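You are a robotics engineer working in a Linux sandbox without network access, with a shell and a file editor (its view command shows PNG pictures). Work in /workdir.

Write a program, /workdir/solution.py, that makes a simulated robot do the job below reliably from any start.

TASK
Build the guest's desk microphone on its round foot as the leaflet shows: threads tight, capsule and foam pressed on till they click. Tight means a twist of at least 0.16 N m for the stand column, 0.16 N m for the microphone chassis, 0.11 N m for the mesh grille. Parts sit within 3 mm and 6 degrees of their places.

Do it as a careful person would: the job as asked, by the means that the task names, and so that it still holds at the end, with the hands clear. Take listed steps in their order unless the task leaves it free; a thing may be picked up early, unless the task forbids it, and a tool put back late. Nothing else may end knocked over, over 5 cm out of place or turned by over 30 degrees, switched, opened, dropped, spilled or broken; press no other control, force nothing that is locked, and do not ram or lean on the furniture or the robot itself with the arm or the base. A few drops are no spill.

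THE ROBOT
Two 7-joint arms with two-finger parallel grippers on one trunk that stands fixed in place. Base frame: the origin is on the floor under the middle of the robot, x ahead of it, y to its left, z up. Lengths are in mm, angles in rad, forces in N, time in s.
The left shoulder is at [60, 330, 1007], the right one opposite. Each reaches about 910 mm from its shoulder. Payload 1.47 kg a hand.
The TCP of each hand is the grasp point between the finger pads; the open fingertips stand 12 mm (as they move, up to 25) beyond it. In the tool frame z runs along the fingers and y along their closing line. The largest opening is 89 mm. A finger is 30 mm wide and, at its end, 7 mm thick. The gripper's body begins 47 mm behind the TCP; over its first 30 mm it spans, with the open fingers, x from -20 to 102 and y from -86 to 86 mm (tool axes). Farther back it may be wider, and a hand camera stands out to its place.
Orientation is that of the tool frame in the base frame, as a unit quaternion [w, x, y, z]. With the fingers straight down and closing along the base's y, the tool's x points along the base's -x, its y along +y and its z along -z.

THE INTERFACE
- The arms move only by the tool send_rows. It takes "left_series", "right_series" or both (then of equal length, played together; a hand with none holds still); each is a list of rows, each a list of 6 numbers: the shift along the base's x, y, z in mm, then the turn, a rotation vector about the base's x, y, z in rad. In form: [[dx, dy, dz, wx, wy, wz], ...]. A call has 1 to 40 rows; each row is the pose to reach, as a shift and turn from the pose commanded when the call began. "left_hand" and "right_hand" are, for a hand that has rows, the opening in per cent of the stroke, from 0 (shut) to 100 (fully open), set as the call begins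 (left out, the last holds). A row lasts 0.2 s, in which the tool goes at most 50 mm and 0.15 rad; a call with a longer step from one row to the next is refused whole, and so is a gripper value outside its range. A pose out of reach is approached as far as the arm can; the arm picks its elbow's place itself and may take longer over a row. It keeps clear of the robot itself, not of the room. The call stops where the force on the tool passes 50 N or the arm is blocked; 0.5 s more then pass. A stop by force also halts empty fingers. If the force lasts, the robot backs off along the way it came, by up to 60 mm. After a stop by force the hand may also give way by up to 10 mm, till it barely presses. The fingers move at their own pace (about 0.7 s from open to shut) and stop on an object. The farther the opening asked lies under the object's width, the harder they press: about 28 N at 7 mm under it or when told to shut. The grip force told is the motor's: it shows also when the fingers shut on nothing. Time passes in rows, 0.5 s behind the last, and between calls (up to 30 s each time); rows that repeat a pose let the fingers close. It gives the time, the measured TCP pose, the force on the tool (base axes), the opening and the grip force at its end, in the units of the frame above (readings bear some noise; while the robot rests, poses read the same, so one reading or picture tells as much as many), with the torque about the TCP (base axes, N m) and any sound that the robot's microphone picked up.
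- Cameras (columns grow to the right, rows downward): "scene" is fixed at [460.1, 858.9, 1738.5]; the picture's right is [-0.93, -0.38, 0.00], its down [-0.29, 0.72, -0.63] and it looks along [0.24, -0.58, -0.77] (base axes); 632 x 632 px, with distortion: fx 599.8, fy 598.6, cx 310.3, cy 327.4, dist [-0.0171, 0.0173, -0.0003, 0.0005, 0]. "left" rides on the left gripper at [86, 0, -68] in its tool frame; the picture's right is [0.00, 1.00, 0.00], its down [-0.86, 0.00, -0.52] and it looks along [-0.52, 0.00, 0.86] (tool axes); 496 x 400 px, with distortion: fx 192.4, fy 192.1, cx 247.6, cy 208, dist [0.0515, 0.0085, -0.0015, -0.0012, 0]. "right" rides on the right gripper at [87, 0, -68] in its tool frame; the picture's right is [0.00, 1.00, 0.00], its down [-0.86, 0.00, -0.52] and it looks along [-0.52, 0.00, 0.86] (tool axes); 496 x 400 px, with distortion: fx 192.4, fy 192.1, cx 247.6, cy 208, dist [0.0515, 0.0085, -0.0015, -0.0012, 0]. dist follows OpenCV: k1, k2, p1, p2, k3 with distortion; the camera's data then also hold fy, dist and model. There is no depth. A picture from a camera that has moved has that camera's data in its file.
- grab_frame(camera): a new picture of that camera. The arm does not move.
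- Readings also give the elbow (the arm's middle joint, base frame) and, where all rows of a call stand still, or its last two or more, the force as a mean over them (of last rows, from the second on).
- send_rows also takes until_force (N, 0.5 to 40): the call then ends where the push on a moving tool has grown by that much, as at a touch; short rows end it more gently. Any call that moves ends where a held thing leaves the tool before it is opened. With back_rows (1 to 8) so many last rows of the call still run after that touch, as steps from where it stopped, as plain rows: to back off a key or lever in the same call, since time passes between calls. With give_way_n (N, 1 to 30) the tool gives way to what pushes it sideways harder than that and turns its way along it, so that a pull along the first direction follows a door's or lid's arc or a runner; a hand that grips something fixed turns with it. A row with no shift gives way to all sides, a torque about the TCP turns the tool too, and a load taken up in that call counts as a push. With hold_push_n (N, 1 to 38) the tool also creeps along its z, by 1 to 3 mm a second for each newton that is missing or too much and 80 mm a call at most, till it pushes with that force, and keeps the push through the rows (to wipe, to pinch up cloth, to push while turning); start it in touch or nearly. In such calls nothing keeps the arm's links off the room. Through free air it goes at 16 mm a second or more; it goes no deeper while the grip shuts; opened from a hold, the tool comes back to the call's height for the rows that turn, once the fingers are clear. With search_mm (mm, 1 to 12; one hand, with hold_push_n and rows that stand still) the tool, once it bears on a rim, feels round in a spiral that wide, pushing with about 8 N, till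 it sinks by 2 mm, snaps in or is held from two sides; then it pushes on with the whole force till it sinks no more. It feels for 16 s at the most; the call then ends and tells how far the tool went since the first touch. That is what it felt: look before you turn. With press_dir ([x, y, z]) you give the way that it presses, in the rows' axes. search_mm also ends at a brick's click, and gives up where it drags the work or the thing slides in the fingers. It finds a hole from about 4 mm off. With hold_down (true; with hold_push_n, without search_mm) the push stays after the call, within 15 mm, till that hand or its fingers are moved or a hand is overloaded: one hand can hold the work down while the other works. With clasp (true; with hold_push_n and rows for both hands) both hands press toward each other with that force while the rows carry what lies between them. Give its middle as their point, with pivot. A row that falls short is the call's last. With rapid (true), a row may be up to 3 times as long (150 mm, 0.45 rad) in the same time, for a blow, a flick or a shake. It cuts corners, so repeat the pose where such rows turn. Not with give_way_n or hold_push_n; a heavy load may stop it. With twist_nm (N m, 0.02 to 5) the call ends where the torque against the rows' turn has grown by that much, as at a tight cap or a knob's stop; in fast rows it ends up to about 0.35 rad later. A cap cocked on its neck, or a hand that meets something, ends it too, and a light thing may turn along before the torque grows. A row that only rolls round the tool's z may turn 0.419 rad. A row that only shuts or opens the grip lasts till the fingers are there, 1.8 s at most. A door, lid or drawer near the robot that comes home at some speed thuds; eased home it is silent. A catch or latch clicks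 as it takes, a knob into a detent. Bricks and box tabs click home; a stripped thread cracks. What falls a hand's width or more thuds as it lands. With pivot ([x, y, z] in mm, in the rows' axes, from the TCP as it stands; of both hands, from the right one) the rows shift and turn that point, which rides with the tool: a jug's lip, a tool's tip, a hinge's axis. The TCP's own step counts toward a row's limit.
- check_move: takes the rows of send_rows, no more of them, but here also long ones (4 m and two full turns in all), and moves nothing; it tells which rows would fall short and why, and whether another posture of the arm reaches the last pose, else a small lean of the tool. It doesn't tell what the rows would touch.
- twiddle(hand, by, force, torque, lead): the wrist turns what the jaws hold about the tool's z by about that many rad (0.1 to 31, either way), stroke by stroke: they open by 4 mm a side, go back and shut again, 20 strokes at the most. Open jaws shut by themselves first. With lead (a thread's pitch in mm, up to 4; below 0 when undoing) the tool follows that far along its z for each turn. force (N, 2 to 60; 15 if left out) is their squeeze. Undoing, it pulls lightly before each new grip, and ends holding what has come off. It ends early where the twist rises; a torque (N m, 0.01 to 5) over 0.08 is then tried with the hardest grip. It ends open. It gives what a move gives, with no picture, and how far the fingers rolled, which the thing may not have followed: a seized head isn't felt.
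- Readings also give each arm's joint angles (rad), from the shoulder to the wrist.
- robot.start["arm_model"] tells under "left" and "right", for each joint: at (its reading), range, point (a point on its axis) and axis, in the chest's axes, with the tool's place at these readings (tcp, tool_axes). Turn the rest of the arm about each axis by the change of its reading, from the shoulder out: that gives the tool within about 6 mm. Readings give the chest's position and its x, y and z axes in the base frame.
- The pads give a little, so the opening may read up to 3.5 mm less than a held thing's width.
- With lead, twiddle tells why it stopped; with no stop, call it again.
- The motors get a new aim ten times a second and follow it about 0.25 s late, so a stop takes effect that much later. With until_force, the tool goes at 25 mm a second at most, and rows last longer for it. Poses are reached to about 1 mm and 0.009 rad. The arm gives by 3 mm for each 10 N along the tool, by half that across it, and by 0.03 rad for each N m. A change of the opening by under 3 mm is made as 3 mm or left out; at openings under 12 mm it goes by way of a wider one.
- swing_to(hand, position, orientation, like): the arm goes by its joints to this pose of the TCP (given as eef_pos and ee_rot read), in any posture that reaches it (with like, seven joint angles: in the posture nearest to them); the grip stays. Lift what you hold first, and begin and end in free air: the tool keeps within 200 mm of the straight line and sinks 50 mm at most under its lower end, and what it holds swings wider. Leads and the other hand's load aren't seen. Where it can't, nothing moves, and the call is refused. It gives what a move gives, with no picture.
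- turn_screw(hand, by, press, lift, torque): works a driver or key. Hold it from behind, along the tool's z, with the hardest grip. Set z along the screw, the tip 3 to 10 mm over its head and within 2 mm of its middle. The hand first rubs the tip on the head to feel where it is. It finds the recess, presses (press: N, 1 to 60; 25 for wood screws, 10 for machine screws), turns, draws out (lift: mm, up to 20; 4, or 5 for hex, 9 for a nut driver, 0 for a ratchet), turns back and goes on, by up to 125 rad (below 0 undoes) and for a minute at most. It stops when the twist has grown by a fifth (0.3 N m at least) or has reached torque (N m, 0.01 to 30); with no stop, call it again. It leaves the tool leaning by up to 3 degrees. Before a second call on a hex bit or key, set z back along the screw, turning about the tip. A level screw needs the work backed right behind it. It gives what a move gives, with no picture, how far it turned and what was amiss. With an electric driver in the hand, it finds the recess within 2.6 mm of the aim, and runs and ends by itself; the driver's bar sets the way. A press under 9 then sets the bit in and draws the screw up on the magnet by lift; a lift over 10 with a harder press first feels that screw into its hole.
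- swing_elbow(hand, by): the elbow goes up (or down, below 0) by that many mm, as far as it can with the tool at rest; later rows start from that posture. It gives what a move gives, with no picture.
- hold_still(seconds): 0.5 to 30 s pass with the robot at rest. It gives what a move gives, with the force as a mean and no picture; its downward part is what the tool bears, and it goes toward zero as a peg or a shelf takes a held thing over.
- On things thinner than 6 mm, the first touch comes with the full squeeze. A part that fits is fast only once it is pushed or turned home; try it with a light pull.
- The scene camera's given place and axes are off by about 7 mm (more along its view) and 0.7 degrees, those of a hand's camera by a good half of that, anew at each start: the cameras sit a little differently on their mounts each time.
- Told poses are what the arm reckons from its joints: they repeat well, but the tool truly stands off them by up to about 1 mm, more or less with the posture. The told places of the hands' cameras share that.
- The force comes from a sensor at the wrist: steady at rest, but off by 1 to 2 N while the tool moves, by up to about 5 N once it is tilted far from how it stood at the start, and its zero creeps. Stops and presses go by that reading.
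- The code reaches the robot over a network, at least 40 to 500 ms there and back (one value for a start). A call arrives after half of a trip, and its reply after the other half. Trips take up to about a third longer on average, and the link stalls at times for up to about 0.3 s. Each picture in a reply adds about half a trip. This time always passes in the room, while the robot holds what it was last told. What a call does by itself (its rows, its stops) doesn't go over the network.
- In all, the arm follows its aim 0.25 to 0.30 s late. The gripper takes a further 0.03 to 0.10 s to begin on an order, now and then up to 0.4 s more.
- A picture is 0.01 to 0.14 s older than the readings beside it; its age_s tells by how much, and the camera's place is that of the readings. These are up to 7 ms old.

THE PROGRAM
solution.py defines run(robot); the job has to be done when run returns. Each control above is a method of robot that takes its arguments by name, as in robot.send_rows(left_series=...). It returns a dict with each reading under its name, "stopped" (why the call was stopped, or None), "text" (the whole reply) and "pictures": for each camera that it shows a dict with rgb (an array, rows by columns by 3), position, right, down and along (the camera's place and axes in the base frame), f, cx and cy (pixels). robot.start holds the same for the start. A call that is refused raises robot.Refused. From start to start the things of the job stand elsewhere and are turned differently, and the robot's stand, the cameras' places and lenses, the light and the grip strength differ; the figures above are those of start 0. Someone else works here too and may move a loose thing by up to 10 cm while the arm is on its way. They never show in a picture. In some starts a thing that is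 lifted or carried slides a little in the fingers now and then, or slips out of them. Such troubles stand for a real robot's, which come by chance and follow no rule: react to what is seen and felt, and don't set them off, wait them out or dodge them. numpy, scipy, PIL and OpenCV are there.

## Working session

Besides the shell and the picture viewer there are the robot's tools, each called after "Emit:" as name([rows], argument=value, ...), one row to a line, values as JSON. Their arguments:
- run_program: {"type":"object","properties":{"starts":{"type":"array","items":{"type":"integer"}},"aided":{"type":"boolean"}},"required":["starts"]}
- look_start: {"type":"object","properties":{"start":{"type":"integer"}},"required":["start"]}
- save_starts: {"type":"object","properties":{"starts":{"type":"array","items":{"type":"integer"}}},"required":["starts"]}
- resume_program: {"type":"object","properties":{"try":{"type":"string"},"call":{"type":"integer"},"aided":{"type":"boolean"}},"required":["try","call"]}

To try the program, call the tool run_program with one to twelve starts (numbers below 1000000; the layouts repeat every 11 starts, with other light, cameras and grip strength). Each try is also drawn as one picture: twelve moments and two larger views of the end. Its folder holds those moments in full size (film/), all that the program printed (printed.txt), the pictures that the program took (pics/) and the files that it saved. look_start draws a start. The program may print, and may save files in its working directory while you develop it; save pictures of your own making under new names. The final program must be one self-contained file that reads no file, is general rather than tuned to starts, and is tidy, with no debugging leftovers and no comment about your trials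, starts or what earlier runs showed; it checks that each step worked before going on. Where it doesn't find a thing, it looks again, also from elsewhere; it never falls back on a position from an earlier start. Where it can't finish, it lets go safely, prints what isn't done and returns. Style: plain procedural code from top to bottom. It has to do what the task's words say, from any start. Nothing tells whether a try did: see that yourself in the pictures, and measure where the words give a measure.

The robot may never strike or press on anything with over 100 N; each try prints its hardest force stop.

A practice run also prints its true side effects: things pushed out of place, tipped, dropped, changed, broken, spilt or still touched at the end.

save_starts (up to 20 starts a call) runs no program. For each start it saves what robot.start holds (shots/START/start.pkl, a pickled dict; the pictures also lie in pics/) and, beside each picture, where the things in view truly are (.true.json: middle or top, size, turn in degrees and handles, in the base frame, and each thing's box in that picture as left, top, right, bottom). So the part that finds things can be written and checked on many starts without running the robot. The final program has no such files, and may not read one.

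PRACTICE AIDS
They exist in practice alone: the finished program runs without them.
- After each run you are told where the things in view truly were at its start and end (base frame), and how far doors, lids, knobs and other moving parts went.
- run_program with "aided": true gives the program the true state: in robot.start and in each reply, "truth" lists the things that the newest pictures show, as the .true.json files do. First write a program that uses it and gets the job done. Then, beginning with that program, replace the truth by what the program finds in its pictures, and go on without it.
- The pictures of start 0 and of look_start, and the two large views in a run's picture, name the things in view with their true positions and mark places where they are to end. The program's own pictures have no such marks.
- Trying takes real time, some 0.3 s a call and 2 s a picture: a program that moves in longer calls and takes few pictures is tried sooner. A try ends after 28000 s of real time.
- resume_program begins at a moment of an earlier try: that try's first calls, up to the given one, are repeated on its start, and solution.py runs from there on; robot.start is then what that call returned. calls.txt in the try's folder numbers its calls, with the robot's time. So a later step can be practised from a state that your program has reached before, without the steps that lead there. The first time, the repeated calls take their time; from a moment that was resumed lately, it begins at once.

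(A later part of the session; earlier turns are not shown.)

```bash
cd /workdir; sed -n 1,420p src/s.py
```

```text
# Getting ready

FINDING_ORDER = 'ring cube mount screen column foam sleeve capsule board grille chassis'.split()
SEEN = .1


def unfold(hand):
    """Raises the hand and brings the arm into its working posture."""
    x, y, z, yaw, _ = pose(hand)
    move(hand, [min(x, 430), y, max(z, 1060), yaw, 0], 89)
    turn = np.roll(Rotation.from_matrix(tool_axes(0, .35)).as_quat(), 1)
    state['reply'] = state['robot'].swing_to(hand=hand, position=[500., 370. * SIDE[hand], 1060.],
                                             orientation=turn.tolist(), like=[0, -.4, 0, 2., 0, 1.9, 0])


def overview(hand, attempt):
    """Pictures of the hand's half of the desk from above, from other spots at each attempt."""
    views = []
    for x, y, pitch in (500, 380, .55), (400, 250, .75), (590, 270, .5), (560, 80, .55):
        move(hand, [x - 25 * attempt, (y + 30 * attempt) * SIDE[hand], 1035, 0, pitch], 89)
        views.append(picture(hand))
    return views


def map_parts(hand, views):
    """Finds the hand's parts on and round its tray, and tells whether it found them all."""
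    turn, origin = state['trays'][hand]
    names = [name for name in FINDING_ORDER if PART[name]['hand'] == hand and name not in state['built']]
    for name in names:
        best, state['loose'][name] = SEEN, None
        for spots in level_grid(156, 106, 4), level_grid(300, 220, 5):
            score, place = find_part(views, name, spots @ turn.T + origin)
            if score > best:
                best, state['loose'][name] = 1.5 * score, place
            if score > 1.7 * SEEN:
                break
    return all(state['loose'][name] for name in names)


def survey(hand):
    """Finds the hand's tray, its parts and the foot."""
    for attempt in range(3):
        views = overview(hand, attempt)
        tray = find_tray(views, hand)
        if not tray:
            continue
        floor = FILLING['tray'] @ tray[0].T + tray[1]
        white = np.median(np.vstack([sample(view['smooth'], project(view, floor[in_sight(view, floor)])) for view in views]), 0)
        state['white'][hand] = white / white.mean()
        state['mount'][hand][:3] += camera(views[0])[0] @ UP * (DESK - tray[1][2])
        state['trays'][hand] = (tray[0], np.r_[tray[1][:2], DESK])
        state['far'] = max(origin[0] for _, origin in state['trays'].values()) + 135
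        state['foot'] = find_foot(views[2:], [660, 0], 180) or state['foot']
        if (map_parts(hand, views) or attempt == 2) and (state['foot'] or hand == 'left'):
            return views
    raise Trouble('the foot or the %s tray is not to be seen' % hand)


def work_spot():
    """The spot straight in front of the foot at which both hands reach over the whole microphone."""
    spot = state['foot'][1][:2].copy()
    while not all(reachable(hand, [*spot, z, outward(hand, spot), 0]) for hand, z in (('left', 950), ('right', 1035))):
        spot[0] -= 2
    return spot


def draw_foot_near(hand):
    """Slides the bare foot into reach by its stud."""
    for _ in range(4):
        stud, yaw = state['foot'][1], outward(hand, state['foot'][1])
        if stud[0] - work_spot()[0] < 7:
            return
        pitch = least_pitch(hand, [*stud[:2], 840], yaw)
        hold = np.r_[stud + (36 + 12 * pitch) * UP - 12 * tool_axes(yaw, pitch)[:, 2], yaw, pitch]
        travel(hand, moved(hold, 45 * UP), 50)
        state['foot'] = find_foot([picture(hand)], stud, 110) or state['foot']
        shift = state['foot'][1] - stud
        if np.linalg.norm(shift) < 12:
            move(hand, [moved(hold, shift + 35 * UP), moved(hold, shift)], step=10, until_force=8)
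            grip(hand, 0)
            start = tcp(hand)
            if width(hand) > 4:
                nudge(hand, [work_spot()[0] - state['foot'][1][0] - 4, 0, 0], 10)
            grip(hand, 50)
            state['foot'] = (state['foot'][0], state['foot'][1] + (tcp(hand) - start) * [1, 1, 0])
            state['drawn'] += start[0] - tcp(hand)[0]
            nudge(hand, 45 * UP)
    raise Trouble('the foot did not come into reach')


def calibrate(hand):
    """Measures how the camera sits on the hand by looking at the bare foot from all round."""
    for least in .6, .55, .45:
        spot = state['foot'][1]
        above = np.r_[spot[:2], 960, outward(hand, spot), 0]
        travel(hand, above, 80)
        views = [picture(hand)]
        state['foot'] = find_foot(views, spot, 110) or state['foot']
        if np.linalg.norm(state['foot'][1] - spot) > 20:
            draw_foot_near(hand)
            continue
        for shift, turn in (-130, 0), (0, 2.1), (0, -4.2), (120, 0):
            if shift:
                nudge(hand, shift * UP, 40)
            else:
                roll(hand, turn)
            views.append(picture(hand))
        place = fit_mount(views, SHAPE['foot'], state['foot'], things('foot'))
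        if agreement(views, SHAPE['foot'], place, things('foot'))[0] > least:
            state['foot'] = place
            return
    raise Trouble('the %s camera does not show the foot clearly' % hand)


# Picking up

def held_place(hand):
    turn, origin = state['held']['place']
    return axes(hand) @ turn, tcp(hand) + axes(hand) @ origin


def plan_grip(hand, name):
    """The gripping pose for a standing part that has most room and least tilt."""
    part, place, plans = PART[name], state['loose'][name], []
    yaws = np.arange(-3.2, 3.3, .2)
    if name in PERIOD:
        yaws = heading(place) + np.pi / 2 * (name == 'chassis') + PERIOD[name] * np.arange(-4, 5)
    for yaw in yaws:
        for pitch in 0, .15, -.15, .3, -.3, .45:
            lean = tool_axes(yaw, pitch)[:, 2] + UP
            hold = np.r_[place[1] + place[0][:, 2] * (part['grip'] + 10 * abs(pitch)) - 12 * lean, yaw, pitch]
            top = moved(hold, 55 * UP)
            if reachable(hand, top):
                room = min(25, clearance([hold] + between(hold, top, 14, 1), hand_spheres(max(part['clear'], part['held'])), name))
                awkward = name in PERIOD and abs(yaw - outward(hand, state['foot'][1])) > 2.45
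                plans.append((room - 3 * abs(yaw - pose(hand)[3]) - 60 * abs(pitch) - 8 * awkward, hold))
    if not plans:
        raise Trouble('it stands out of reach')
    return max(plans, key=lambda plan: plan[0])[1]


def approach(hand, name):
    """Looks at the part from beside and above it, until it is where it was thought to be; gives the gripping pose."""
    part = PART[name]
    rise = (part['height'] + 38 - part['grip']) * UP
    for _ in range(4):
        expected, hold = state['loose'][name], plan_grip(hand, name)
        sides = [moved(hold, rise + 25 * UP + tool_axes(hold[3]) @ [x, y, 0]) for x in (0, -30) for y in (40, -40)]
        aside = max(sides, key=lambda p: min(25, clearance([p], hand_spheres(part['clear']))) + 100 * reachable(hand, p))
        views = []
        for goal in aside, moved(hold, rise):
            travel(hand, goal, part['clear'])
            views.append(picture(hand))
            score, place = find_part(views, name, level_grid(120, 120, 3) + expected[1])
            if score < SEEN:
                raise Trouble('it is no longer where it was seen')
            state['loose'][name] = place
            if np.linalg.norm(place[1] - expected[1]) > 12:
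                break
        else:
            if name == 'board' or fit_score(views[1:], name, place, things(name)) > .6 * score:
                spin = wrap(heading(place) - heading(expected), PERIOD[name]) if name in PERIOD else 0
                return hold + np.r_[place[1] - expected[1] + (place[0] - expected[0])[:, 2] * part['grip'], spin, 0]
    raise Trouble('it does not stay in one place')


def settle(hand, spot, offset=(0, 0, 0), near=.9):
    """Brings a point of the tool over the spot, against the arm's stickiness."""
    for gain in 1, .5, .5:
        error = (spot - tcp(hand) - axes(hand) @ offset) * [1, 1, 0]
        if np.linalg.norm(error) < near:
            break
        nudge(hand, error * gain * (1 - .3 / np.linalg.norm(error)))


def take_hold(hand, name, place):
    """Shuts the fingers on the part at this place. The mount is held from inside, and the foam lightly."""
    part = PART[name]
    grip(hand, part['held'] if name in ('mount', 'foam') else 0)
    if not max(part['held'] - 4.5, 1) < width(hand) < part['held'] + 3:
        raise Trouble('the fingers did not close on it')
    spin = wrap(heading(place) - pose(hand)[3]) if name in PERIOD else 0
    if name != 'mount':
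        spin -= wrap(spin, np.pi / 2)
    state['held'] = dict(name=name, hand=hand, source=pose(hand), place=(
        tool_axes(0, pose(hand)[4]).T @ turned(spin * UP), (place[1] - tcp(hand)) @ axes(hand) * [1, 0, 1]))
    state['loose'][name] = None


def look_at_held(hand, view):
    """Follows a part that has slid or turned in the fingers."""
    name, place, others = state['held']['name'], held_place(hand), things()
    slides = level_grid(4, 14, .5)[:, [0, 2, 1]] * [name != 'board', 0, 1]
    shifts, spins = slides @ axes(hand).T, (0, -.05, .05, -.1, .1) if name in ('cube', 'mount') else [0]
    places = [shifted(place, turn=spin * UP) for spin in spins]
    scores = np.array([agreement([view], SHAPE[name], p, others, shifts) + .3 * coverage([view], name, p, others, shifts)
                       - np.abs(slides) @ [.02, 0, .004] - .2 * abs(spin) for p, spin in zip(places, spins)])
    which, where = np.unravel_index(scores.argmax(), scores.shape)
    freedom = np.abs(place[0].T @ axes(hand)) @ [.3 * (name != 'board'), .2 * (name == 'mount'), 3]
    turn, origin = refine([view], SHAPE[name], (places[which][0], place[1] + shifts[where]),
                          [*freedom, 0, 0, .03 * any(spins)], others, (2, 1.5, 1.5))
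    state['held']['place'] = axes(hand).T @ turn, (origin - tcp(hand)) @ axes(hand)


def descend(hand, hold):
    if move(hand, hold, step=5, until_force=6) and tcp(hand)[2] > hold[2] + 3:
        raise Trouble('the fingers met something on the way down')
    settle(hand, hold[:3])


def pick_up(hand, name):
    hold = approach(hand, name)
    move(hand, np.r_[hold[:2], tcp(hand)[2] - 8, hold[3:]])
    descend(hand, hold)
    take_hold(hand, name, state['loose'][name])
    nudge(hand, 48 * UP, 10)


# Fitting

# For each thread: the twist that counts as tight, the twist that it is turned to, and the push on it meanwhile.
# The push holds the foot still, and squeezes the ring so that the column stays tight under the later parts.
THREAD = dict(column=(.16, .25, 8), chassis=(.16, .33, 3), grille=(.11, .24, 3))
THREAD_TURN = 6 * np.pi
CLICKING = 'capsule', 'foam'
# Tightening the chassis carries it, and the mount under it, this far beyond whole turns.
LEAD = dict(mount=.055, chassis=.35)


def look_at_work(views, *occluders):
    """Finds the foot anew, with what is fixed on it."""
    rigid = [name for name in state['built'] if name in ('ring', 'column', 'chassis', 'capsule', 'grille')]
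    solids = SHAPE['foot'] + [dict(solid, at=solid['at'] + (PART[name]['seat'] - DESK) * UP)
                              for name in rigid for solid in SHAPE[name] if 'radii' in solid]
    others, covers = things('foot', *rigid) + list(occluders), things('foot') + list(occluders)
    for shifts in level_grid(5, 5, 1), level_grid(110, 110, 2.5):
        shift = shifts[agreement(views, solids, state['foot'], others, shifts).argmax()]
        places = [shifted((state['foot'][0], state['foot'][1] + shift), turn=spin * UP) for spin in np.r_[0, -.8:.81:.05]]
        place = places[np.argmax([fit_score(views, 'socket', p, covers) + .2 * (p is places[0]) for p in places])]
        place = refine(views, solids, place, [2, 2, 0, 0, 0, .01], others)
        if agreement(views, solids, place, others)[0] > .3:
            state['foot'] = place
            return
    raise Trouble('the foot is not to be seen')


def placing_pose(hand, level):
    """The pose that holds the part over its seat, rightly turned, with its underside at this level."""
    name, (turn, origin), yaw = state['held']['name'], state['held']['place'], pose(hand)[3]
    target, pitch = seat(name), np.arctan2(turn[0, 2], -turn[2, 2])
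    ahead = outward(hand, target[1])
    if name in PERIOD:
        wanted = heading(target) + LEAD.get(name, 0)
        yaw += wrap(wanted - heading(held_place(hand)), PERIOD[name])
        yaw -= PERIOD[name] * np.sign(yaw - ahead) * (abs(yaw - ahead) > 2.6)
    else:
        yaw = ahead + np.clip(yaw - ahead, -1, 1 if abs(pitch) > .05 else 2.4)
    return np.r_[np.r_[target[1][:2], level] - tool_axes(yaw, pitch) @ origin, yaw, pitch]


def bring_over(hand, name):
    """Carries the part over its seat and lines it up by what the camera shows of both."""
    level = max(PART[name]['mouth'], 884 * ('mount' in state['built'])) + 16
    travel(hand, placing_pose(hand, level))
    for _ in range(3):
        view = picture(hand)
        look_at_held(hand, view)
        look_at_work([view], (SHAPE[name], held_place(hand)))
        goal = placing_pose(hand, level)
        near = np.linalg.norm(goal[:2] - tcp(hand)[:2]) < 4
        move(hand, goal, step=20)
        if near:
            break


def lower(hand, name):
    """Lowers the part until it rests, feeling round for the way in where it meets a rim; tells whether it went in."""
    part, spot = PART[name], seat(name)[1]
    probes = [(0, 0, 0)] * 2 + [(r * np.cos(a), r * np.sin(a), 0) for r, count in ((1.1, 6), (2.3, 10))
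                                for a in pose(hand)[3] + np.arange(count) * 2 * np.pi / count]
    move(hand, placing_pose(hand, part['mouth'] + 4), step=5, until_force=4)
    for probe in probes:
        settle(hand, spot + probe, state['held']['place'][1], .5)
        for level, step in (part['touch'] + 6, 4), (part['touch'] - 5 * (name != 'board'), 1.5):
            depth = held_place(hand)[1][2] - level
            if depth > 0 and nudge(hand, -depth * UP, step, until_force=4):
                break
        if held_place(hand)[1][2] > part['entered'] and name != 'screen' and not any(probe):
            look_at_held(hand, picture(hand))
        if held_place(hand)[1][2] <= part['entered']:
            return True
        nudge(hand, 5 * UP)
    return False


def let_go(hand, name):
    state['held'] = None
    grip(hand, PART[name]['clear'])


def regrip(hand, name, back):
    """Takes a new, upright grip on a part that sits on its thread, with the wrist turned back.

    Gives the twist and the push that the free hand read meanwhile."""
    state['held'] = None
    grip(hand, PART[name]['held'] + 14)
    if abs(pose(hand)[4]) > .03:
        move(hand, np.r_[seat(name)[1][:2], PART[name]['touch'] + PART[name]['grip'], pose(hand)[3], 0])
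    roll(hand, back)
    settle(hand, seat(name)[1])
    twist = np.mean([send(hand, [np.zeros(6)])[hand + '_torque'][2] for _ in range(1 if back else 4)])
    free = twist, push(hand)
    grip(hand, 0)
    if abs(width(hand) - PART[name]['held']) > 4:
        raise Trouble('the fingers lost it on the thread')
    return free


def wrist_room(hand, name, needed):
    """Makes room for the wrist to turn on, and gives it. The chassis can be gripped anew only after half a turn."""
    ahead = outward(hand, seat(name)[1])
    if pose(hand)[3] - needed < ahead - 2.6:
        regrip(hand, name, np.pi if name == 'chassis' else ahead + 2.4 - pose(hand)[3])
    return pose(hand)[3] - ahead + 2.6


def run_down(hand, name, step):
    """Turns the part down its thread in long strokes, till shortly before it tightens."""
    if abs(pose(hand)[4]) > .03:
        regrip(hand, name, 0)
    left, lead = THREAD_TURN - .25, (PART[name]['touch'] - PART[name]['seat']) / THREAD_TURN
    while left > .05:
        stroke = min(left, wrist_room(hand, name, min(left, 1)))
        if roll(hand, -stroke, lead * stroke, step, twist_nm=.2):
            break
        left -= stroke


def tighten(hand, name):
    """Turns the part on in small steps, until the wrist feels a twist well over the one that counts as tight."""
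    tight, wanted, bearing = THREAD[name]
    wrist_room(hand, name, 1.6 if name == 'column' else 1)
    free_twist, free_push = regrip(hand, name, 0)
    for _ in range(5):
        if abs(push(hand) - free_push - bearing) > 1.5:
            nudge(hand, (push(hand) - free_push - bearing) / 2.5 * UP)
    felt = [0.] * 12
    for _ in range(120):
        wrist_room(hand, name, .1)
        roll(hand, -.08 if max(felt[-2:]) < .05 else -.025)
        felt.append(state['reply'][hand + '_torque'][2] - free_twist)
        if np.mean(felt[-3:]) > wanted or np.mean(felt[-12:]) > tight + .04:
            print('The %s is tight at %.2f N m.' % (name, np.mean(felt[-3:])))
            return
    raise Trouble('the thread does not tighten')


def press(hand):
    """Presses straight down, a little harder each time, until it clicks."""
    free = push(hand)
    for _ in range(15):
        if not state['clicked'] and push(hand) - free < 32:
            nudge(hand, -2 * UP, 1)
    nudge(hand, max(0, push(hand) - free) / 1.5 * UP)


def over_work(name):
    """The height of the TCP at which the empty fingers clear the work, with this part on it."""
    return max(PART[n]['seat'] + PART[n]['height'] for n in state['built'] + [name]) + 36


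def press_home(hand, name):
    """Presses with the fingertips on a part that has not clicked yet, or has come out of its click."""
    top = seat(name)[1] + PART[name]['height'] * UP
    yaw = outward(hand, top)
    pitch = least_pitch(hand, top + 38 * UP, yaw)
    for _ in range(2):
        if not state['clicked']:
            travel(hand, np.r_[top + 14 * UP - tool_axes(yaw, pitch) @ [-12 * (pitch > 0), 0, 24], yaw, pitch], 12)
            nudge(hand, -28 * UP, 2, until_force=3)
            press(hand)
            nudge(hand, 16 * UP)
    if not state['clicked']:
        raise Trouble('the %s did not click' % name)


def look_at_seat(hand, name):
    """Where the part is seen on the work, or None. The board is looked at from the side of its face."""
    if name == 'board':
        ahead = outward(hand, seat(name)[1])
        roll(hand, ahead + wrap(heading(seat(name)) + np.pi / 2 - ahead, np.pi) - pose(hand)[3])
    views, others = [picture(hand)], things(name)
    look_at_work(views, (SHAPE[name], seat(name)))
    spins = np.arange(-.75, .76, .05) if name in ('cube', 'mount') else np.arange(-1.55, 1.56, .1) if name == 'chassis' else [0]
    place = best_place(views, name, [shifted(seat(name), turn=spin * UP) for spin in spins], np.outer(np.arange(-1, 40), UP), others)
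    place = refine(views, SHAPE[name], place, [.5, .5, 2, 0, 0, .05 * any(spins)], others)
    return place if fit_score(views, name, place, others) > SEEN else None


def sits(name, place):
    spin = wrap(heading(place) - heading(seat(name)) - LEAD.get(name, 0)) if name in ('cube', 'mount') else 0
    return place[1][2] < PART[name]['seat'] + 3 and abs(spin) < .065


def take_again(hand, name, place):
    """Grips a part that lies on the work."""
    ahead = outward(hand, place[1])
    yaw = ahead + wrap(heading(place) + np.pi / 2 * (name == 'chassis') - ahead, PERIOD.get(name, .01))
    hold = np.r_[place[1] + PART[name]['grip'] * UP, yaw, 0]
    move(hand, np.r_[hold[:2], tcp(hand)[2], hold[3:]], PART[name]['clear'])
    descend(hand, hold)
    take_hold(hand, name, place)


def fit_part(hand, name, place):
    """Fits a part from where it stands, or from the place on the work where it lies already, and checks it."""
    state['clicked'] = bool(place) and state['clicked']
    if not place:
```

```bash
cd /workdir; sed -n 420,645p src/s.py; cat src/d.py
```

```text
    if not place:
        pick_up(hand, name)
        bring_over(hand, name)
    elif name in THREAD or not sits(name, place):
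        take_again(hand, name, place)
    on_thread = place and name in THREAD and place[1][2] < PART[name]['entered']
    if state['held'] and not on_thread and not lower(hand, name):
        raise Trouble('it does not go into its place')
    if name in THREAD:
        state['held'] = None
        run_down(hand, name, .1 if place else .39)
        tighten(hand, name)
    elif name == 'capsule' and state['held']:
        press(hand)
    if name == 'chassis':
        state['spin']['chassis'] = state['spin']['board'] = wrap(pose(hand)[3] + np.pi / 2 - heading(state['foot']), np.pi)
    let_go(hand, name)
    nudge(hand, max(0, over_work(name) - tcp(hand)[2]) * UP)
    if name in CLICKING:
        press_home(hand, name)
    place = look_at_seat(hand, name)
    if not place or not sits(name, place):
        raise Trouble('it is not seen in its seat')


# The pop screen

def push_foot_back():
    """Slides the microphone back to where the foot stood, with two fingertips on its rim."""
    turn, spot = state['foot']
    hand = 'right' if spot[1] > -10 else 'left'
    behind = np.r_[spot + [-112, 0, 27.5], -np.pi * SIDE[hand], -.35]
    travel(hand, moved(behind, [-30, 0, 40]), 60)
    move(hand, behind, step=10)
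    nudge(hand, [state['drawn'] + 22, 0, 0], 5, until_force=30)
    state.update(foot=(turn, spot + [tcp(hand)[0] - behind[0] - 22, 0, 0]), drawn=0)
    nudge(hand, [-40, 0, 10])
    withdraw(hand)


def look_at_socket(hand, yaw):
    travel(hand, np.r_[seat('screen')[1] + turned(yaw * UP) @ [-125, 0, 80], yaw, .7], 60)
    return picture(hand)


def pinch_pose(place, pitch):
    """The pose that pinches the top of the screen's disc, so that it hangs straight."""
    yaw = wrap(heading(place) + np.pi / 2, np.pi)
    return np.r_[place[1] + 190 * place[0][:, 2] - 31 * tool_axes(yaw, pitch)[:, 2], yaw, pitch]


def pick_up_screen(hand, pitch):
    for _ in range(3):
        expected, views = state['loose']['screen'], []
        for x, y, z, yaw, tilt in (-100, 110, 230, -.6, .65), (-100, 15, 255, 0, .55):
            travel(hand, np.r_[expected[1] + [x, y, z], yaw, tilt], 60)
            views.append(picture(hand))
        score, place = find_part(views, 'screen', level_grid(120, 120, 3) + expected[1])
        if score < SEEN:
            raise Trouble('it is no longer where it was seen')
        state['loose']['screen'] = place
        if np.linalg.norm(place[1] - expected[1]) < 15:
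            break
    hold = moved(pinch_pose(place, pitch), 133 * (UP - place[0][:, 2]))
    move(hand, moved(hold, -50 * tool_axes(*hold[3:])[:, 2]), 40)
    descend(hand, hold)
    take_hold(hand, 'screen', place)
    nudge(hand, 55 * UP, 5)


def look_at_plug(hand, other):
    """The holding hand cannot see the plug, so the other one looks at it and at the socket from two sides."""
    place = state['loose']['screen'] = held_place(hand)
    views = [look_at_socket(other, yaw) for yaw in sorted((.7, 1.5), key=lambda a: abs(a - pose(other)[3]))]
    state['loose']['screen'] = None
    look_at_work(views, (SHAPE['screen'], place))
    disc = place[1] + 200 * place[0][:, 2]
    shifts = np.vstack([level_grid(20, 20, 1) + z * UP for z in range(-9, 10)])
    plug = place[1] + shifts[agreement(views, SHAPE['screen'][:2], place, things(), shifts).argmax()]
    swing = turned(np.cross(place[0][:, 2], disc - plug) / 200)
    turn, origin = refine(views, SHAPE['screen'], (swing @ place[0], plug), [2, 2, 2, .01, .01, .02], things())
    state['held']['place'] = axes(hand).T @ turn, (origin - tcp(hand)) @ axes(hand)


def plug_in(hand, other):
    """Carries the screen round the near side of the microphone and sets its plug into the socket."""
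    goal, turn = placing_pose(hand, PART['screen']['mouth'] + 17), state['foot'][0]
    move(hand, [moved(goal, turn @ shift) for shift in ((-115, -88, 0), (-20, -88, 0), (12, -60, 0), (2, 0, 0))], step=15)
    for attempt in range(6):
        look_at_plug(hand, other)
        near = np.linalg.norm((held_place(hand)[1] - seat('screen')[1])[:2]) < 4
        move(hand, placing_pose(hand, PART['screen']['mouth'] + 10), step=5)
        if near or attempt > 1:
            if lower(hand, 'screen'):
                return
            nudge(hand, 8 * UP)
    raise Trouble('its plug does not go into the socket')


def look_at_screen(hand):
    """Backs off from the disc, and sees how far it leans in its socket."""
    nudge(hand, -60 * axes(hand)[:, 2])
    nudge(hand, tool_axes(pose(hand)[3]) @ [-60, 0, 30])
    views, leans = [picture(hand)], np.arange(-.06, .061, .004)
    scores = [agreement(views, SHAPE['screen'][2:], shifted(seat('screen'), turn=(0, lean, 0)), things())[0] for lean in leans]
    return leans[np.argmax(scores)]


def fit_screen(hand, other):
    """Fits the screen on the microphone at its own place, and sets it upright in the play of its socket."""
    if state['drawn'] > 15:
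        push_foot_back()
    look_at_work([look_at_socket(other, 1.5)])
    pitch = least_pitch(hand, seat('screen')[1] + [-12, 0, 255], 0, (.45, .55, .65, .75))
    pick_up_screen(hand, pitch)
    plug_in(hand, other)
    upright = pinch_pose(seat('screen'), pitch)
    for attempt in range(5):
        state['held'] = None
        send(hand, np.zeros((6, 6)), 12.5)
        let_go(hand, 'screen')
        lean = look_at_screen(hand)
        if abs(lean) < .018 or attempt == 4:
            break
        hold = pinch_pose(shifted(seat('screen'), turn=(0, lean, 0)), pitch)
        move(hand, moved(hold, -55 * axes(hand)[:, 2]), 19)
        descend(hand, hold)
        grip(hand, 0)
        move(hand, [moved(upright, 3 * UP), moved(upright, -UP)], step=2)
    views = [picture(other)]
    heights = np.outer(np.arange(-3, 25), UP)
    scores = agreement(views, SHAPE['screen'][1:3], seat('screen'), things(), heights)
    if scores.max() < .15 or heights[scores.argmax(), 2] > 4:
        raise Trouble('it is not seen in its socket')


# The whole job

def free_hand(hand):
    """Sets down what the hand still holds where it was taken, and lifts the empty fingers clear."""
    if state['held'] and state['held']['hand'] == hand:
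        name, source = state['held']['name'], state['held']['source']
        nudge(hand, max(0, PART[name]['mouth'] + 16 - held_place(hand)[1][2]) * UP, 5, until_force=12)
        travel(hand, moved(source, 48 * UP))
        move(hand, moved(source, -5 * UP), step=4, until_force=4)
        let_go(hand, name)
    elif state['reply'][hand + '_grasp_force'] > 1:
        grip(hand, width(hand) + 12)
    nudge(hand, np.clip(1030 - tcp(hand)[2], 1, 60) * UP)


def find_again(hand, name):
    """Looks for a part anew after a trouble. Gives its place if it lies on the work, else None."""
    spot = seat(name)[1]
    for attempt in range(3):
        if name != 'screen' and (attempt or np.linalg.norm((tcp(hand) - spot)[:2]) < 60):
            travel(hand, [*spot[:2], min(over_work(name) + 25, 1035), outward(hand, spot) + attempt - 1, 0], PART[name]['clear'])
            place = look_at_seat(hand, name)
            if place:
                return place
        withdraw(hand)
        unfold(hand)
        map_parts(hand, overview(hand, attempt))
        if state['loose'][name]:
            return None
    raise Trouble('the %s is not to be seen standing anywhere' % name)


def fit(name):
    """Fits one part, beginning anew after each trouble."""
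    hand = PART[name]['hand']
    for attempt in range(6):
        place = find_again(hand, name) if attempt or not state['loose'][name] else None
        try:
            if name == 'screen':
                fit_screen(hand, 'right')
            else:
                fit_part(hand, name, place)
            state['built'].append(name)
            return
        except Trouble as trouble:
            print('The %s: %s.' % (name, trouble))
            free_hand(hand)
    raise Trouble('the %s could not be fitted' % name)


def build():
    for hand in SIDE:
        unfold(hand)
    views = {'left': survey('left')}
    withdraw('left')
    views['right'] = survey('right')
    draw_foot_near('right')
    calibrate('right')
    withdraw('right')
    calibrate('left')
    for hand in SIDE:
        map_parts(hand, views[hand])
    working = 'left'
    for name, part in PART.items():
        if part['hand'] != working:
            withdraw(working)
            working = part['hand']
        fit(name)
    withdraw(working)
    press_home('right', 'foam')


def run(robot):
    state.update(robot=robot, reply=robot.start, foot=None, drawn=0., trays={}, far=2000., loose={}, held=None, built=[],
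                 spin={}, clicked=False, mount={hand: np.zeros(6) for hand in SIDE}, white={hand: np.ones(3) for hand in SIDE})
    try:
        build()
        print('The microphone is built.')
    except (Trouble, robot.Refused) as trouble:
        print('Stopped: %s. Not fitted: %s.' % (trouble, ', '.join(name for name in PART if name not in state['built']) or 'nothing'))
    for hand in SIDE:
        try:
            free_hand(hand)
            withdraw(hand)
        except (Trouble, robot.Refused) as trouble:
            print('The %s hand could not be taken back: %s.' % (hand, trouble))


# ---- debug wrapper (not part of the final program)
import pickle, time, copy, traceback, sys
np.set_printoptions(precision=1, suppress=True, linewidth=250)
SH, TR, LOG, SNAP, NC, LAST = [], {}, [], {}, [0], [0]
HELP = False
def _log(*a): LOG.append('%4d %5.0f ' % (NC[0], state['reply']['time_s']) + ' '.join(str(round(x, 2)) if isinstance(x, float) else str(x) for x in a))
def _truth(r):
    for t in r.get('truth') or []:
        n = t['name'].split()[-1]; TR['foam' if n == 'windscreen' else n] = t
def _st(): return copy.deepcopy({k: v for k, v in state.items() if k not in ('robot', 'reply')})
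def _t(n):
    if n not in TR or 'foot' not in TR: return ''
    t, f = TR[n], TR['foot']
    return '<%s %d %d z%d y%d t%d>' % (n, t['centre'][0] - f['centre'][0] * (n != 'foot'), t['centre'][1] - f['centre'][1] * (n != 'foot'), t['foot_top_z'][0], t['yaw'], t['tilt'])
def _err(n, pl):
    if pl is None or n not in TR: return np.full(4, np.nan)
    t = TR[n]; c = pl[1] + pl[0][:, 2] * (PART[n]['height'] / 2 if n in PART else 22)
    return np.r_[c - t['centre'], np.degrees(wrap(heading(pl) - np.radians(t['yaw']), PERIOD.get(n, 2 * np.pi))) if n in PERIOD or n == 'foot' else 0]
class Proxy:
    def __init__(self, robot): self.r, self.start, self.Refused = robot, robot.start, robot.Refused; _truth(robot.start)
    def __getattr__(self, k):
        def call(**kw):
            r = getattr(self.r, k)(**kw); NC[0] += 1; _truth(r)
            if k != 'grab_frame':
                h = kw.get('hand') or ('left' if 'left_series' in kw else 'right')
                ex = [l[:40] if 'changed by as much' in l else l[:200] for l in r['text'].split('\n') if not l.startswith(('time_s', 'left_', 'right_', 'chest', 'left joints', 'right joints'))]
                names = [f.name for f in traceback.extract_stack()[:-1] if f.name not in ('w', 'send', 'run', 'build', '<module>', '_run_code', '_run_module_as_main')][-3:]
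                n = state['held']['name'] if state['held'] else state.get('doing')
                _log('   .', '/'.join(names), h[0], len(kw.get(h + '_series', [])), np.array(r[h + '_eef_pos']), 'F', np.array(r[h + '_ft_force']), r[h + '_torque'][2], 'w', r[h + '_grip_width'], 'q', np.array(r[h + '_joint angles'][4:]), _t(n), _t('mount') + _t('column') if n == 'chassis' and 'tighten' in names and len(kw[h + '_series']) == 1 else '', ex or '')
            return r
        return call
def _wrap(name, after=None, before=None):
    f = globals()[name]
    def w(*a, **k):
        if before: before(*a)
        r = f(*a, **k)
        o = after(r, *a) if after else None
        return r if o is None else o
    globals()[name] = w
def _pic(v, h):
    p = {k: x for k, x in v.items() if k not in ('smooth', 'slope', 'fingers')}; p['rgb'] = cv2.imencode('.png', p['rgb'])[1]
    names = [f.name for f in traceback.extract_stack()[:-1] if f.name not in ('w', '_pic')]
    SH.append(dict(p, tag=names[-1], call=NC[0], truth=dict(TR), state=_st())); v['n'] = len(SH) - 1; LAST[0] = v
def _fp(r, views, n, spots):
    e = _err(n, r[1]); bad = not np.linalg.norm(e[:3]) < (12 if len(views) > 2 else 3) or abs(e[3]) > 6 or r[0] < SEEN
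    _log('find', n, [v['n'] for v in views], float(r[0]), e, 'BAD' if bad and n in TR else '')
    if bad and HELP and n in TR and TR[n]['tilt'] < 5: return 1., standing(*TR[n]['centre'][:2], np.radians(TR[n]['yaw']), TR[n]['foot_top_z'][0])
def _begin(n):
    state['doing'] = n; SNAP[NC[0]] = _st(); _log('=====', n)
_wrap('picture', _pic); _wrap('find_part', _fp)
_wrap('find_foot', lambda r, v, *a: _log('foot', [x['n'] for x in v], _err('foot', r)))
_wrap('calibrate', lambda r, h: _log('cal', h, state['mount'][h][:3], _err('foot', state['foot']), _t('foot')))
_wrap('look_at_work', lambda r, v, *a: _log('work', [x['n'] for x in v], state['foot'][1], _err('foot', state['foot'])))
_wrap('take_hold', lambda r, h, n, p: _log('hold', n, width(h), pose(h)[3:], state['held']['place'][1], _err(n, held_place(h))))
_wrap('look_at_held', lambda r, h, v: _log('held', v['n'], state['held']['place'][1], _err(state['held']['name'], held_place(h))))
_wrap('look_at_plug', lambda r, h, o: _log('plug', state['held']['place'][1], held_place(h)[1] - seat('screen')[1], held_place(h)[0][:2, 2] * 57.3, _err('screen', held_place(h))))
_wrap('lower', lambda r, h, n: _log('lowered', held_place(h)[1] - seat(n)[1], _t(n), state['clicked']))
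_wrap('look_at_seat', lambda r, h, n: _log('seated', len(SH) - 1, r and np.array([r[1][2] - PART[n]['seat'], 57.3 * wrap(heading(r) - heading(seat(n))), 100 * fit_score(LAST, n, r, things(n))]), _t(n), state['clicked']))
_wrap('look_at_screen', lambda r, h: _log('lean', len(SH) - 1, float(r * 114), _t('screen')))
_wrap('tighten', lambda r, h, n: _log('tight', n, _t(n), _t('foot'), _t('column'), _t('mount')))
_wrap('fit', None, _begin)
_print = print
def print(s): _log('SAY' if 'tight at' in s or 'is built' in s else 'TROUBLE', s, _t(state.get('doing')) if 'tight' not in s else '')
_run = run
def run(robot):
    try: _run(Proxy(robot))
    except Exception: LOG.append(traceback.format_exc()); _print('crash')
    finally:
        _log('end', *[_t(n) for n in ['foot', *PART]], 'cpu', round(time.process_time()))
        pickle.dump(SH, open('shots.pkl', 'wb')); pickle.dump(SNAP, open('snap.pkl', 'wb')); open('log.txt', 'w').write('\n'.join(LOG) + '\n')
```

```bash
cd /workdir; cat src/v.py src/f.py; cat w/sm.sh; cat mk.sh; cat w/ed.py
```

```text
# Seeing

def picture(hand):
    view = dict(state['robot'].grab_frame(camera=hand)['pictures'][hand])
    view.update(hand=hand, tcp=tcp(hand), axes=axes(hand), width=width(hand))
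    return prepare(view)


def prepare(view):
    view['smooth'] = cv2.GaussianBlur(np.float32(view['rgb']), (0, 0), .8)
    slope = np.stack([cv2.Scharr(view['smooth'], -1, *d, scale=1 / 32) for d in ((1, 0), (0, 1))], -1)
    size = np.linalg.norm(slope, axis=-1)
    slope = np.take_along_axis(slope, size.argmax(-1)[..., None, None], 2)[:, :, 0]
    view['slope'] = slope / (size.max(-1)[..., None] + 3)
    half, tip = view['width'] / 2, fingertip(view['width'])
    view['fingers'] = [block((-24, -54, -100), (24, 54, -45))]
    for side in (1, -1):
        view['fingers'] += [block((-16, side * (half - 1), -47), (16, side * (half + 15), tip + 1)),
                            block((-20, side * (half + 5), -80), (20, side * (half + 50), -12))]
    return view


def camera(view):
    """The camera's axes (as rows) and place, with the measured error of its mount taken out."""
    error = state['mount'][view['hand']]
    told = np.array([view['right'], view['down'], view['along']], float)
    return turned(error[3:]) @ told, view['position'] + error[:3] @ told


def project(view, points):
    turn, place = camera(view)
    x, y, depth = np.moveaxis((points - place) @ turn.T, -1, 0)
    x, y = np.where(depth > 5, [x, y] / np.maximum(depth, 5), 3).clip(-3, 3)
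    k1, k2, p1, p2, k3 = view['dist']
    r = x * x + y * y
    gain = 1 + r * (k1 + r * (k2 + r * k3))
    gain = np.where(r < 4, gain, 3)
    u = x * gain + 2 * p1 * x * y + p2 * (r + 2 * x * x)
    v = y * gain + p1 * (r + 2 * y * y) + 2 * p2 * x * y
    return np.stack([u * view['f'] + view['cx'], v * view['fy'] + view['cy']], -1)


def sample(image, pixels):
    flat = np.float32(pixels).reshape(-1, 2)
    grid = np.resize(flat, (len(flat) // 1000 + 1, 1000, 2))
    values = cv2.remap(image, grid, None, cv2.INTER_LINEAR).reshape(-1, *image.shape[2:])
    return values[:len(flat)].reshape(pixels.shape[:-1] + image.shape[2:])


def hidden(solids, points, eye):
    """Which points the solids hide from the eye."""
    blocked = np.zeros(len(points), bool)
    for solid in solids:
        start = (points - solid['at']) @ solid['turn']
        ray = (eye - points) @ solid['turn'] + 1e-9
        cuts = np.sort([(solid['low'] + .3 - start) / ray, (solid['high'] - .3 - start) / ray], 0)
        enter, leave = cuts[0].max(1).clip(0), cuts[1].min(1).clip(None, 1)
        hit = enter < leave
        if 'radii' in solid:
            nearest = -(start * ray)[:, :2].sum(1) / (ray[:, :2] ** 2).sum(1)
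            radii = [np.linalg.norm((start + ray * t[:, None])[:, :2], axis=1) for t in (nearest.clip(enter, leave), enter, leave)]
            hit &= (radii[0] < min(solid['radii']) - .3) & (np.maximum(radii[1], radii[2]) > solid['bore'] + .3)
        blocked |= hit
    return blocked


def outline(solids, eye, spacing=2.):
    """Points on the edges and contours that the eye sees, with their directions."""
    points, ways, circles = [], [], set()
    for solid in solids:
        low, high, lines, curves = solid['low'], solid['high'], [], []
        if 'radii' in solid:
            (below, above), bore = solid['radii'], solid['bore']
            for radius, level in (below, low[2]), (above, high[2]), (bore, low[2]), (bore, high[2]):
                if (radius, level + solid['at'][2]) in circles:
                    continue
                circles.add((radius, level + solid['at'][2]))
                angle = np.linspace(0, 2 * np.pi, int(2 * np.pi * radius / spacing), endpoint=False)
                c, s, zero = np.cos(angle), np.sin(angle), 0 * angle
                curves.append((np.c_[radius * c, radius * s, zero + level], np.c_[-s, c, zero]))
            x, y, z = (eye - solid['at']) @ solid['turn']
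            cosine = (below + (above - below) * (z - low[2]) / (high[2] - low[2])) / (np.hypot(x, y) + 1e-9)
            for angle in np.arctan2(y, x) + np.arccos(cosine) * np.array([1, -1]) if abs(cosine) < 1 else ():
                out = np.array([np.cos(angle), np.sin(angle)])
                lines.append((np.r_[below * out, low[2]], np.r_[above * out, high[2]]))
        else:
            corners = [np.where([k & 1, k & 2, k & 4], high, low) for k in range(8)]
            lines = [(corners[k], corners[k | bit]) for k in range(8) for bit in (1, 2, 4) if not k & bit]
        for a, b in lines:
            length = np.linalg.norm(b - a)
            steps = np.arange(spacing / 2, length, spacing)[:, None]
            curves.append((a + (b - a) * steps / length, (b - a) / length + 0 * steps))
        points += [p @ solid['turn'].T + solid['at'] for p, _ in curves]
        ways += [w @ solid['turn'].T for _, w in curves]
    points, ways = np.vstack(points), np.vstack(ways)
    seen = ~hidden(solids, points, eye)
    return points[seen], ways[seen]


def in_sight(view, points, others=()):
    eye, pixels = camera(view)[1], project(view, points)
    seen = ((pixels > 4) & (pixels < np.array(view['rgb'].shape[1::-1]) - 5)).all(-1)
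    for solids, (turn, origin) in [(view['fingers'], (view['axes'], view['tcp'])), *others]:
        seen &= ~hidden(solids, (points - origin) @ turn, (eye - origin) @ turn)
    return seen


def edges(view, solids, place, others=()):
    """The visible edge points of a thing in its own axes, and the normals of their pictures."""
    turn, origin = place
    eye = (camera(view)[1] - origin) @ turn
    points, ways = outline(solids, eye, np.linalg.norm(eye) / 100)
    seen = in_sight(view, points @ turn.T + origin, others)
    points, ways = points[seen], ways[seen]
    along = project(view, (points + ways * .5) @ turn.T + origin) - project(view, points @ turn.T + origin)
    return points, along[:, ::-1] * [1, -1] / (np.linalg.norm(along, axis=1, keepdims=True) + 1e-9)


def support(view, solids, place, shifts, others=()):
    """For each shift of the thing, the sum of the picture's agreement with its edges; and the number of edge points."""
    points, normals = edges(view, solids, place, others)
    slope = sample(view['slope'], project(view, points @ place[0].T + place[1] + shifts[:, None]))
    agreement = np.abs((slope * normals).sum(-1)) - np.abs(slope[..., 0] * normals[:, 1] - slope[..., 1] * normals[:, 0])
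    return agreement.sum(-1), len(points)


def nearest_edges(view, pixels, normals, reach):
    """The strongest edge on each normal, as an offset in pixels and a weight."""
    steps = np.arange(-reach - 1, reach + 1.1, .5)
    profile = sample(view['smooth'], pixels[:, None] + normals[:, None] * steps[:, None])
    rise = np.linalg.norm(profile[:, 2:] - profile[:, :-2], axis=-1)
    rise = cv2.blur(rise, (3, 1))
    peaks = (rise[:, 1:-1] >= rise[:, :-2]) & (rise[:, 1:-1] > rise[:, 2:])
    best = (rise[:, 1:-1] * peaks * np.exp(-.5 * (steps[2:-2] / reach) ** 2)).argmax(1)
    a, b, c = (rise[np.arange(len(best)), best + k] for k in range(3))
    offset = steps[best + 2] + (.25 * (c - a) / (2 * b - a - c + 1e-6)).clip(-.5, .5)
    return offset, peaks.any(1) * b ** 2 / (b ** 2 + 100)


def normal_equations(view, solids, place, reach, others=()):
    """Least squares of one picture's edges for the thing's place and the camera's mount."""
    points, normals = edges(view, solids, place, others)
    if len(points) < 5:
        return np.zeros((12, 12)), np.zeros(12)
    pixels = project(view, points @ place[0].T + place[1])
    offset, weight = nearest_edges(view, pixels, normals, reach)
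    slopes, mount = [], state['mount'][view['hand']]
    for change in np.diag([.1, .1, .1, .001, .001, .001] * 2):
        turn, origin = shifted(place, change[:3], change[3:6])
        state['mount'][view['hand']] = mount + change[6:]
        slopes.append(((project(view, points @ turn.T + origin) - pixels) * normals).sum(1) / change.sum())
    state['mount'][view['hand']] = mount
    slopes = np.array(slopes)
    weight = weight / (1 + (offset / (.35 * reach)) ** 2)
    return slopes * weight @ slopes.T, slopes * weight @ offset


def refine(views, solids, place, freedom, others=(), reaches=(3, 3, 2, 2, 1.5, 1.5)):
    """Fits a thing's edges to the pictures; freedom is how far it may shift and turn in its own axes."""
    stiffness, total = 1 / np.maximum(freedom, 1e-6) ** 2, np.zeros(6)
    for reach in reaches:
        sums = [normal_equations(view, solids, place, reach, others) for view in views]
        change = np.linalg.solve(sum(s[0][:6, :6] for s in sums) + np.diag(stiffness), sum(s[1][:6] for s in sums) - stiffness * total)
        place, total = shifted(place, change[:3], change[3:]), total + change
    return place


def agreement(views, solids, place, others=(), shifts=np.zeros((1, 3))):
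    sums = [support(view, solids, place, shifts, others) for view in views]
    return sum(s[0] for s in sums) / (sum(s[1] for s in sums) + 10)


def level_grid(span_x, span_y, step):
    x, y = np.mgrid[-(span_x // step):span_x // step + 1, -(span_y // step):span_y // step + 1] * step
    return np.c_[x.ravel(), y.ravel(), np.zeros(x.size)]


def fit_mount(views, solids, place, others=()):
    """Finds how the camera sits on its hand, and the foot's place, from pictures of the foot at several poses."""
    hand = views[0]['hand']
    state['mount'][hand] = np.zeros(6)
    layers = [level_grid(27, 27, 1.5) + z * UP for z in np.arange(-27, 27.1, 1.5)]
    layer = max(layers, key=lambda shifts: sum(agreement([view], solids, place, others, shifts).max() for view in views[::2]))
    seen = [layer[agreement([view], solids, place, others, layer).argmax()] for view in views]
    rows = [np.c_[np.eye(3)[:, :2], -camera(view)[0].T] for view in views]
    rough = np.linalg.lstsq(np.vstack(rows), np.hstack(seen), rcond=None)[0]
    place, total = (place[0], place[1] + np.r_[rough[:2], 0]), np.r_[np.zeros(6), rough[2:], np.zeros(3)]
    stiffness = 1 / np.array([50, 50, .1, 1e-6, 1e-6, .3, 3, 3, 3, .004, .004, .004]) ** 2
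    for reach in (3, 3, 2, 2, 2, 1.5, 1.5, 1.5):
        state['mount'][hand] = total[6:]
        sums = [normal_equations(view, solids, place, reach, others) for view in views]
        change = np.linalg.solve(sum(s[0] for s in sums) + np.diag(stiffness), sum(s[1] for s in sums) - stiffness * total)
        place, total = shifted(place, change[:3], change[3:6]), total + change
    state['mount'][hand] = total[6:]
    return place


# Finding

def filling(solids, count=70):
    """Points spread evenly through the solids."""
    points = []
    for solid in solids:
        reach = max(solid.get('radii', [1e3]))
        low, high = np.maximum(solid['low'], [-reach, -reach, -1e3]), np.minimum(solid['high'], [reach, reach, 1e3])
        inner = np.random.default_rng(0).uniform(low, high, (int(np.prod(high - low) ** .67) + 5, 3))
        if 'radii' in solid:
            radius = np.hypot(inner[:, 0], inner[:, 1])
            inner = inner[(radius < reach) & (radius >= solid['bore'])]
        points.append(inner @ solid['turn'].T + solid['at'])
    points = np.vstack(points)
    return points[np.linspace(0, len(points) - 1, count).astype(int)]


# The piece of each thing that has its look; hues as middle, spread and least saturation; the turn after which
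# a part that is not round looks the same.
LOOK = dict(SHAPE, cube=[drum(26, 33, 36, bore=14)], mount=CORDS, capsule=SHAPE['capsule'][1:],
            screen=[drum(4, 24, 46), drum(1, 46, 100)])
FILLING = {name: filling(solids) for name, solids in LOOK.items()}
HUE = dict(ring=(20, 11, .5), cube=(172, 18, .25), board=(135, 28, .25), sleeve=(221, 14, .45), capsule=(48, 13, .3), foam=(0, 10, .55))
PERIOD = dict(cube=np.pi / 2, mount=np.pi / 2, chassis=np.pi, board=np.pi, screen=np.pi)
# The board and the screen lean in the slots that hold them on their trays.
LEAN = dict(board=(.05, 0, 0), screen=(0, .03, 0))


def likeness(view, name):
    """For each pixel, from 0 to 1, whether it has the look of that thing."""
    if name not in view:
        rgb = view['smooth'] / state['white'][view['hand']]
        grey = rgb.mean(-1) / np.percentile(rgb.mean(-1), 92)
        hue, saturation, _ = cv2.split(cv2.cvtColor(np.float32(rgb), cv2.COLOR_RGB2HSV))
        if name in HUE:
            middle, spread, least = HUE[name]
            like = (np.abs(wrap(hue - middle, 360)) < spread) & (saturation > least)
        elif name == 'tray':
            like = (grey > .7) & (saturation < .2)
        elif name == 'mount':
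            like = cv2.morphologyEx(rgb @ [2, -1, -1] / (rgb.sum(-1) + 50), cv2.MORPH_TOPHAT, np.ones((11, 11))) * 12 - .3
        elif name == 'socket':
            like = ((.55 - grey) * 5) * (saturation < .35)
        elif name == 'screen':
            like = (cv2.morphologyEx(grey, cv2.MORPH_BLACKHAT, np.ones((17, 17))) * 5 - .2) * (saturation < .35) * (grey < .55)
        elif name == 'grille':
            pits = cv2.morphologyEx(grey, cv2.MORPH_BLACKHAT, np.ones((7, 7)))
            like = cv2.blur(np.float32((pits > .05) & (saturation < .2)), (7, 7)) * 3
        else:
            soft = cv2.GaussianBlur(rgb, (0, 0), 1.2)
            warmth = 1.5 * (soft @ [1, 1, -2]) / (soft.sum(-1) + 50)
            like = ((warmth - .008) * 50) * (saturation < .22) * (grey > .3)
        view[name] = np.float32(like).clip(0, 1)
    return view[name]


def coverage(views, name, place, others=(), shifts=np.zeros((1, 3))):
    """For each shift of the thing, how much of it lies on pixels that have its look. The capsule's top may glare."""
    others = list(others) + [([drum(15.8, 28, 29)], place)] * (name == 'capsule')
    points, total, count = FILLING[name] @ place[0].T + place[1], np.zeros(len(shifts)), 3
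    for view in views:
        seen = points[in_sight(view, points, others)]
        total, count = total + sample(likeness(view, name), project(view, seen + shifts[:, None])).sum(-1), count + len(seen)
    return total / count


def best_place(views, name, places, shifts, others=()):
    scores = np.array([agreement(views, SHAPE[name], place, others, shifts) + .6 * coverage(views, name, place, others, shifts)
                       for place in places])
    which, where = np.unravel_index(scores.argmax(), scores.shape)
    return places[which][0], places[which][1] + shifts[where]


def fit_score(views, name, place, others=()):
    return agreement(views, SHAPE[name], place, others)[0] * coverage(views, name, place, others)[0]


def peaks(spots, heat, count):
    found, heat = [], heat.copy()
    least = max(.5 * heat.max(), .05)
    while len(found) < count and heat.max() > least:
        found.append(spots[heat.argmax()])
        heat[np.linalg.norm(spots - found[-1], axis=1) < 25] = -1
    return found


def find_tray(views, hand):
    """A tray is a light oblong with a darker desk all round it."""
    spots = level_grid(160, 200, 8) + [620, 300 * SIDE[hand], DESK + 4]
    border = np.array([(x, y, 0) for x in np.linspace(-1, 1, 9) for y in np.linspace(-1, 1, 7) if max(abs(x), abs(y)) == 1])
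    best = (-np.inf, None)
    for yaw in np.radians(np.arange(-114, -65, 4)):
        inner, outer = ([sample(likeness(view, 'tray'), project(view, spots[:, None] + (border * size) @ turned((0, 0, yaw)).T))
                         for view in views] for size in ((150, 100, 0), (170, 120, 0)))
        heat = np.mean(inner, (0, 2)) - np.mean(outer, (0, 2))
        if heat.max() > best[0]:
            best = (heat.max(), standing(*spots[heat.argmax(), :2], yaw, DESK))
    places = [shifted(best[1], z * UP, a * UP) for z in (-8, -4, 0, 4, 8) for a in (-.04, -.02, 0, .02, .04)]
    place = refine(views, SHAPE['tray'], best_place(views, 'tray', places, level_grid(10, 10, 2.5)), [5, 5, 5, 0, 0, .05])
    return place if best[0] > .25 else None


def floor_at(spot):
    for turn, origin in state['trays'].values():
        if (np.abs((spot - origin) @ turn)[:2] < (160, 110)).all():
            return TRAY
    return FOOT_TOP if state['foot'] and np.linalg.norm((state['foot'][1] - spot)[:2]) < 75 else DESK


def find_foot(views, middle, span):
    """The foot's place, looked for within span of the middle."""
    disc, shifts, place = SHAPE['foot'][:2], level_grid(span, span, 3), standing(*middle[:2], 0, DESK)
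    shift = shifts[np.hstack([agreement(views, disc, place, (), some) for some in np.array_split(shifts, 10)]).argmax()]
    place = refine(views, disc, shifted(place, shift), [3, 3, 2, 0, 0, 0])
    places = [shifted(place, turn=a * UP) for a in np.radians(np.arange(0, 360, 2))]
    place = max(places, key=lambda p: agreement(views, SHAPE['foot'][3:], p)[0]
                + np.mean([sample(likeness(view, 'socket'), project(view, p[1] + p[0] @ [60, 0, 32])) for view in views]))
    place = refine(views, SHAPE['foot'], place, [3, 3, 2, 0, 0, .1])
    return (place[0], np.r_[place[1][:2], DESK]) if agreement(views, SHAPE['foot'], place)[0] > .35 else None


def find_part(views, name, spots):
    """How well a standing part fits near these spots, and its best place there."""
    others = things(name) + [([drum(2000, 0, 15)], standing(0, 0))] * (name == 'board')
    spots = np.c_[spots[:, :2], np.full(len(spots), TRAY)]
    for solids, place in things(name, 'foot'):
        spots = spots[np.min([distance(solids, place, spots + z * UP) for z in (5, 35)], 0) > 5]
    weights = [in_sight(view, spots + FILLING[name].mean(0), others) for view in views]
    heat = sum(weight * sample(likeness(view, name), project(view, spots[:, None] + FILLING[name][::2])).mean(-1)
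               for view, weight in zip(views, weights)) / (np.sum(weights, 0) + .2)
    lean = np.array(LEAN.get(name, (0, 0, 0)))
    best = (0., None)
    for spot in peaks(spots, heat, 3):
        places = [shifted(standing(*spot[:2], yaw, floor_at(spot)), turn=side * lean)
                  for yaw in np.arange(0, PERIOD.get(name, .1), .131) for side in ((-1, 0, 1) if name in LEAN else [0])]
        place = best_place(views, name, places, level_grid(12, 12, 2), others)
        place = best_place(views, name, [place], level_grid(5, 5, .7), others)
        place = refine(views, SHAPE[name], place, [2, 2, .3, *(lean[:2] + lean.max()) / 2, .1 * (name in PERIOD)], others)
        best = max(best, (fit_score(views, name, place, others), place), key=lambda found: found[0])
    return best
for d in /workdir/runs/$1*; do echo "--- $(basename $d)"; grep -E "BAD|TROUBLE|Traceback|Error|NOTE" $d/log.txt | cut -c1-150 | awk '{k=$3 $4 $5 $6; if (c[k]++<2) print}'; grep -E "^ *[0-9]+ +[0-9]+ end" $d/log.txt | sed 's/ t0>/>/g; s/ 0 0 / /g; s/[<>]//g; s/\(ring\|sleeve\|capsule\|grille\|foam\)\([^y]*\) y-\?[0-9]*/\1\2/g'; done
cd /workdir; if [ "$1" = d ]; then cat src/m.py src/v.py src/f.py src/s.py src/d.py > solution.py; else cat src/m.py src/v.py src/f.py src/s.py > solution.py; fi; python3 -c "import solution"; rm -rf __pycache__; wc -l solution.py
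def ed(f,*pairs):
    f='/workdir/src/'+f+'.py'; s=open(f).read()
    for a,b in zip(pairs[::2],pairs[1::2]):
        assert s.count(a)==1,(s.count(a),a)
        s=s.replace(a,b)
    open(f,'w').write(s)
def fn(f,name,new):
    import re
    f='/workdir/src/'+f+'.py'; s=open(f).read()
    m=re.search(r'^def %s\(.*?(?=^\n\n\S|\Z)'%name,s,re.S|re.M); assert m,name
    open(f,'w').write(s[:m.start()]+(new.strip('\n')+'\n'+s[m.end():] if new else s[m.end()+2:]))
```

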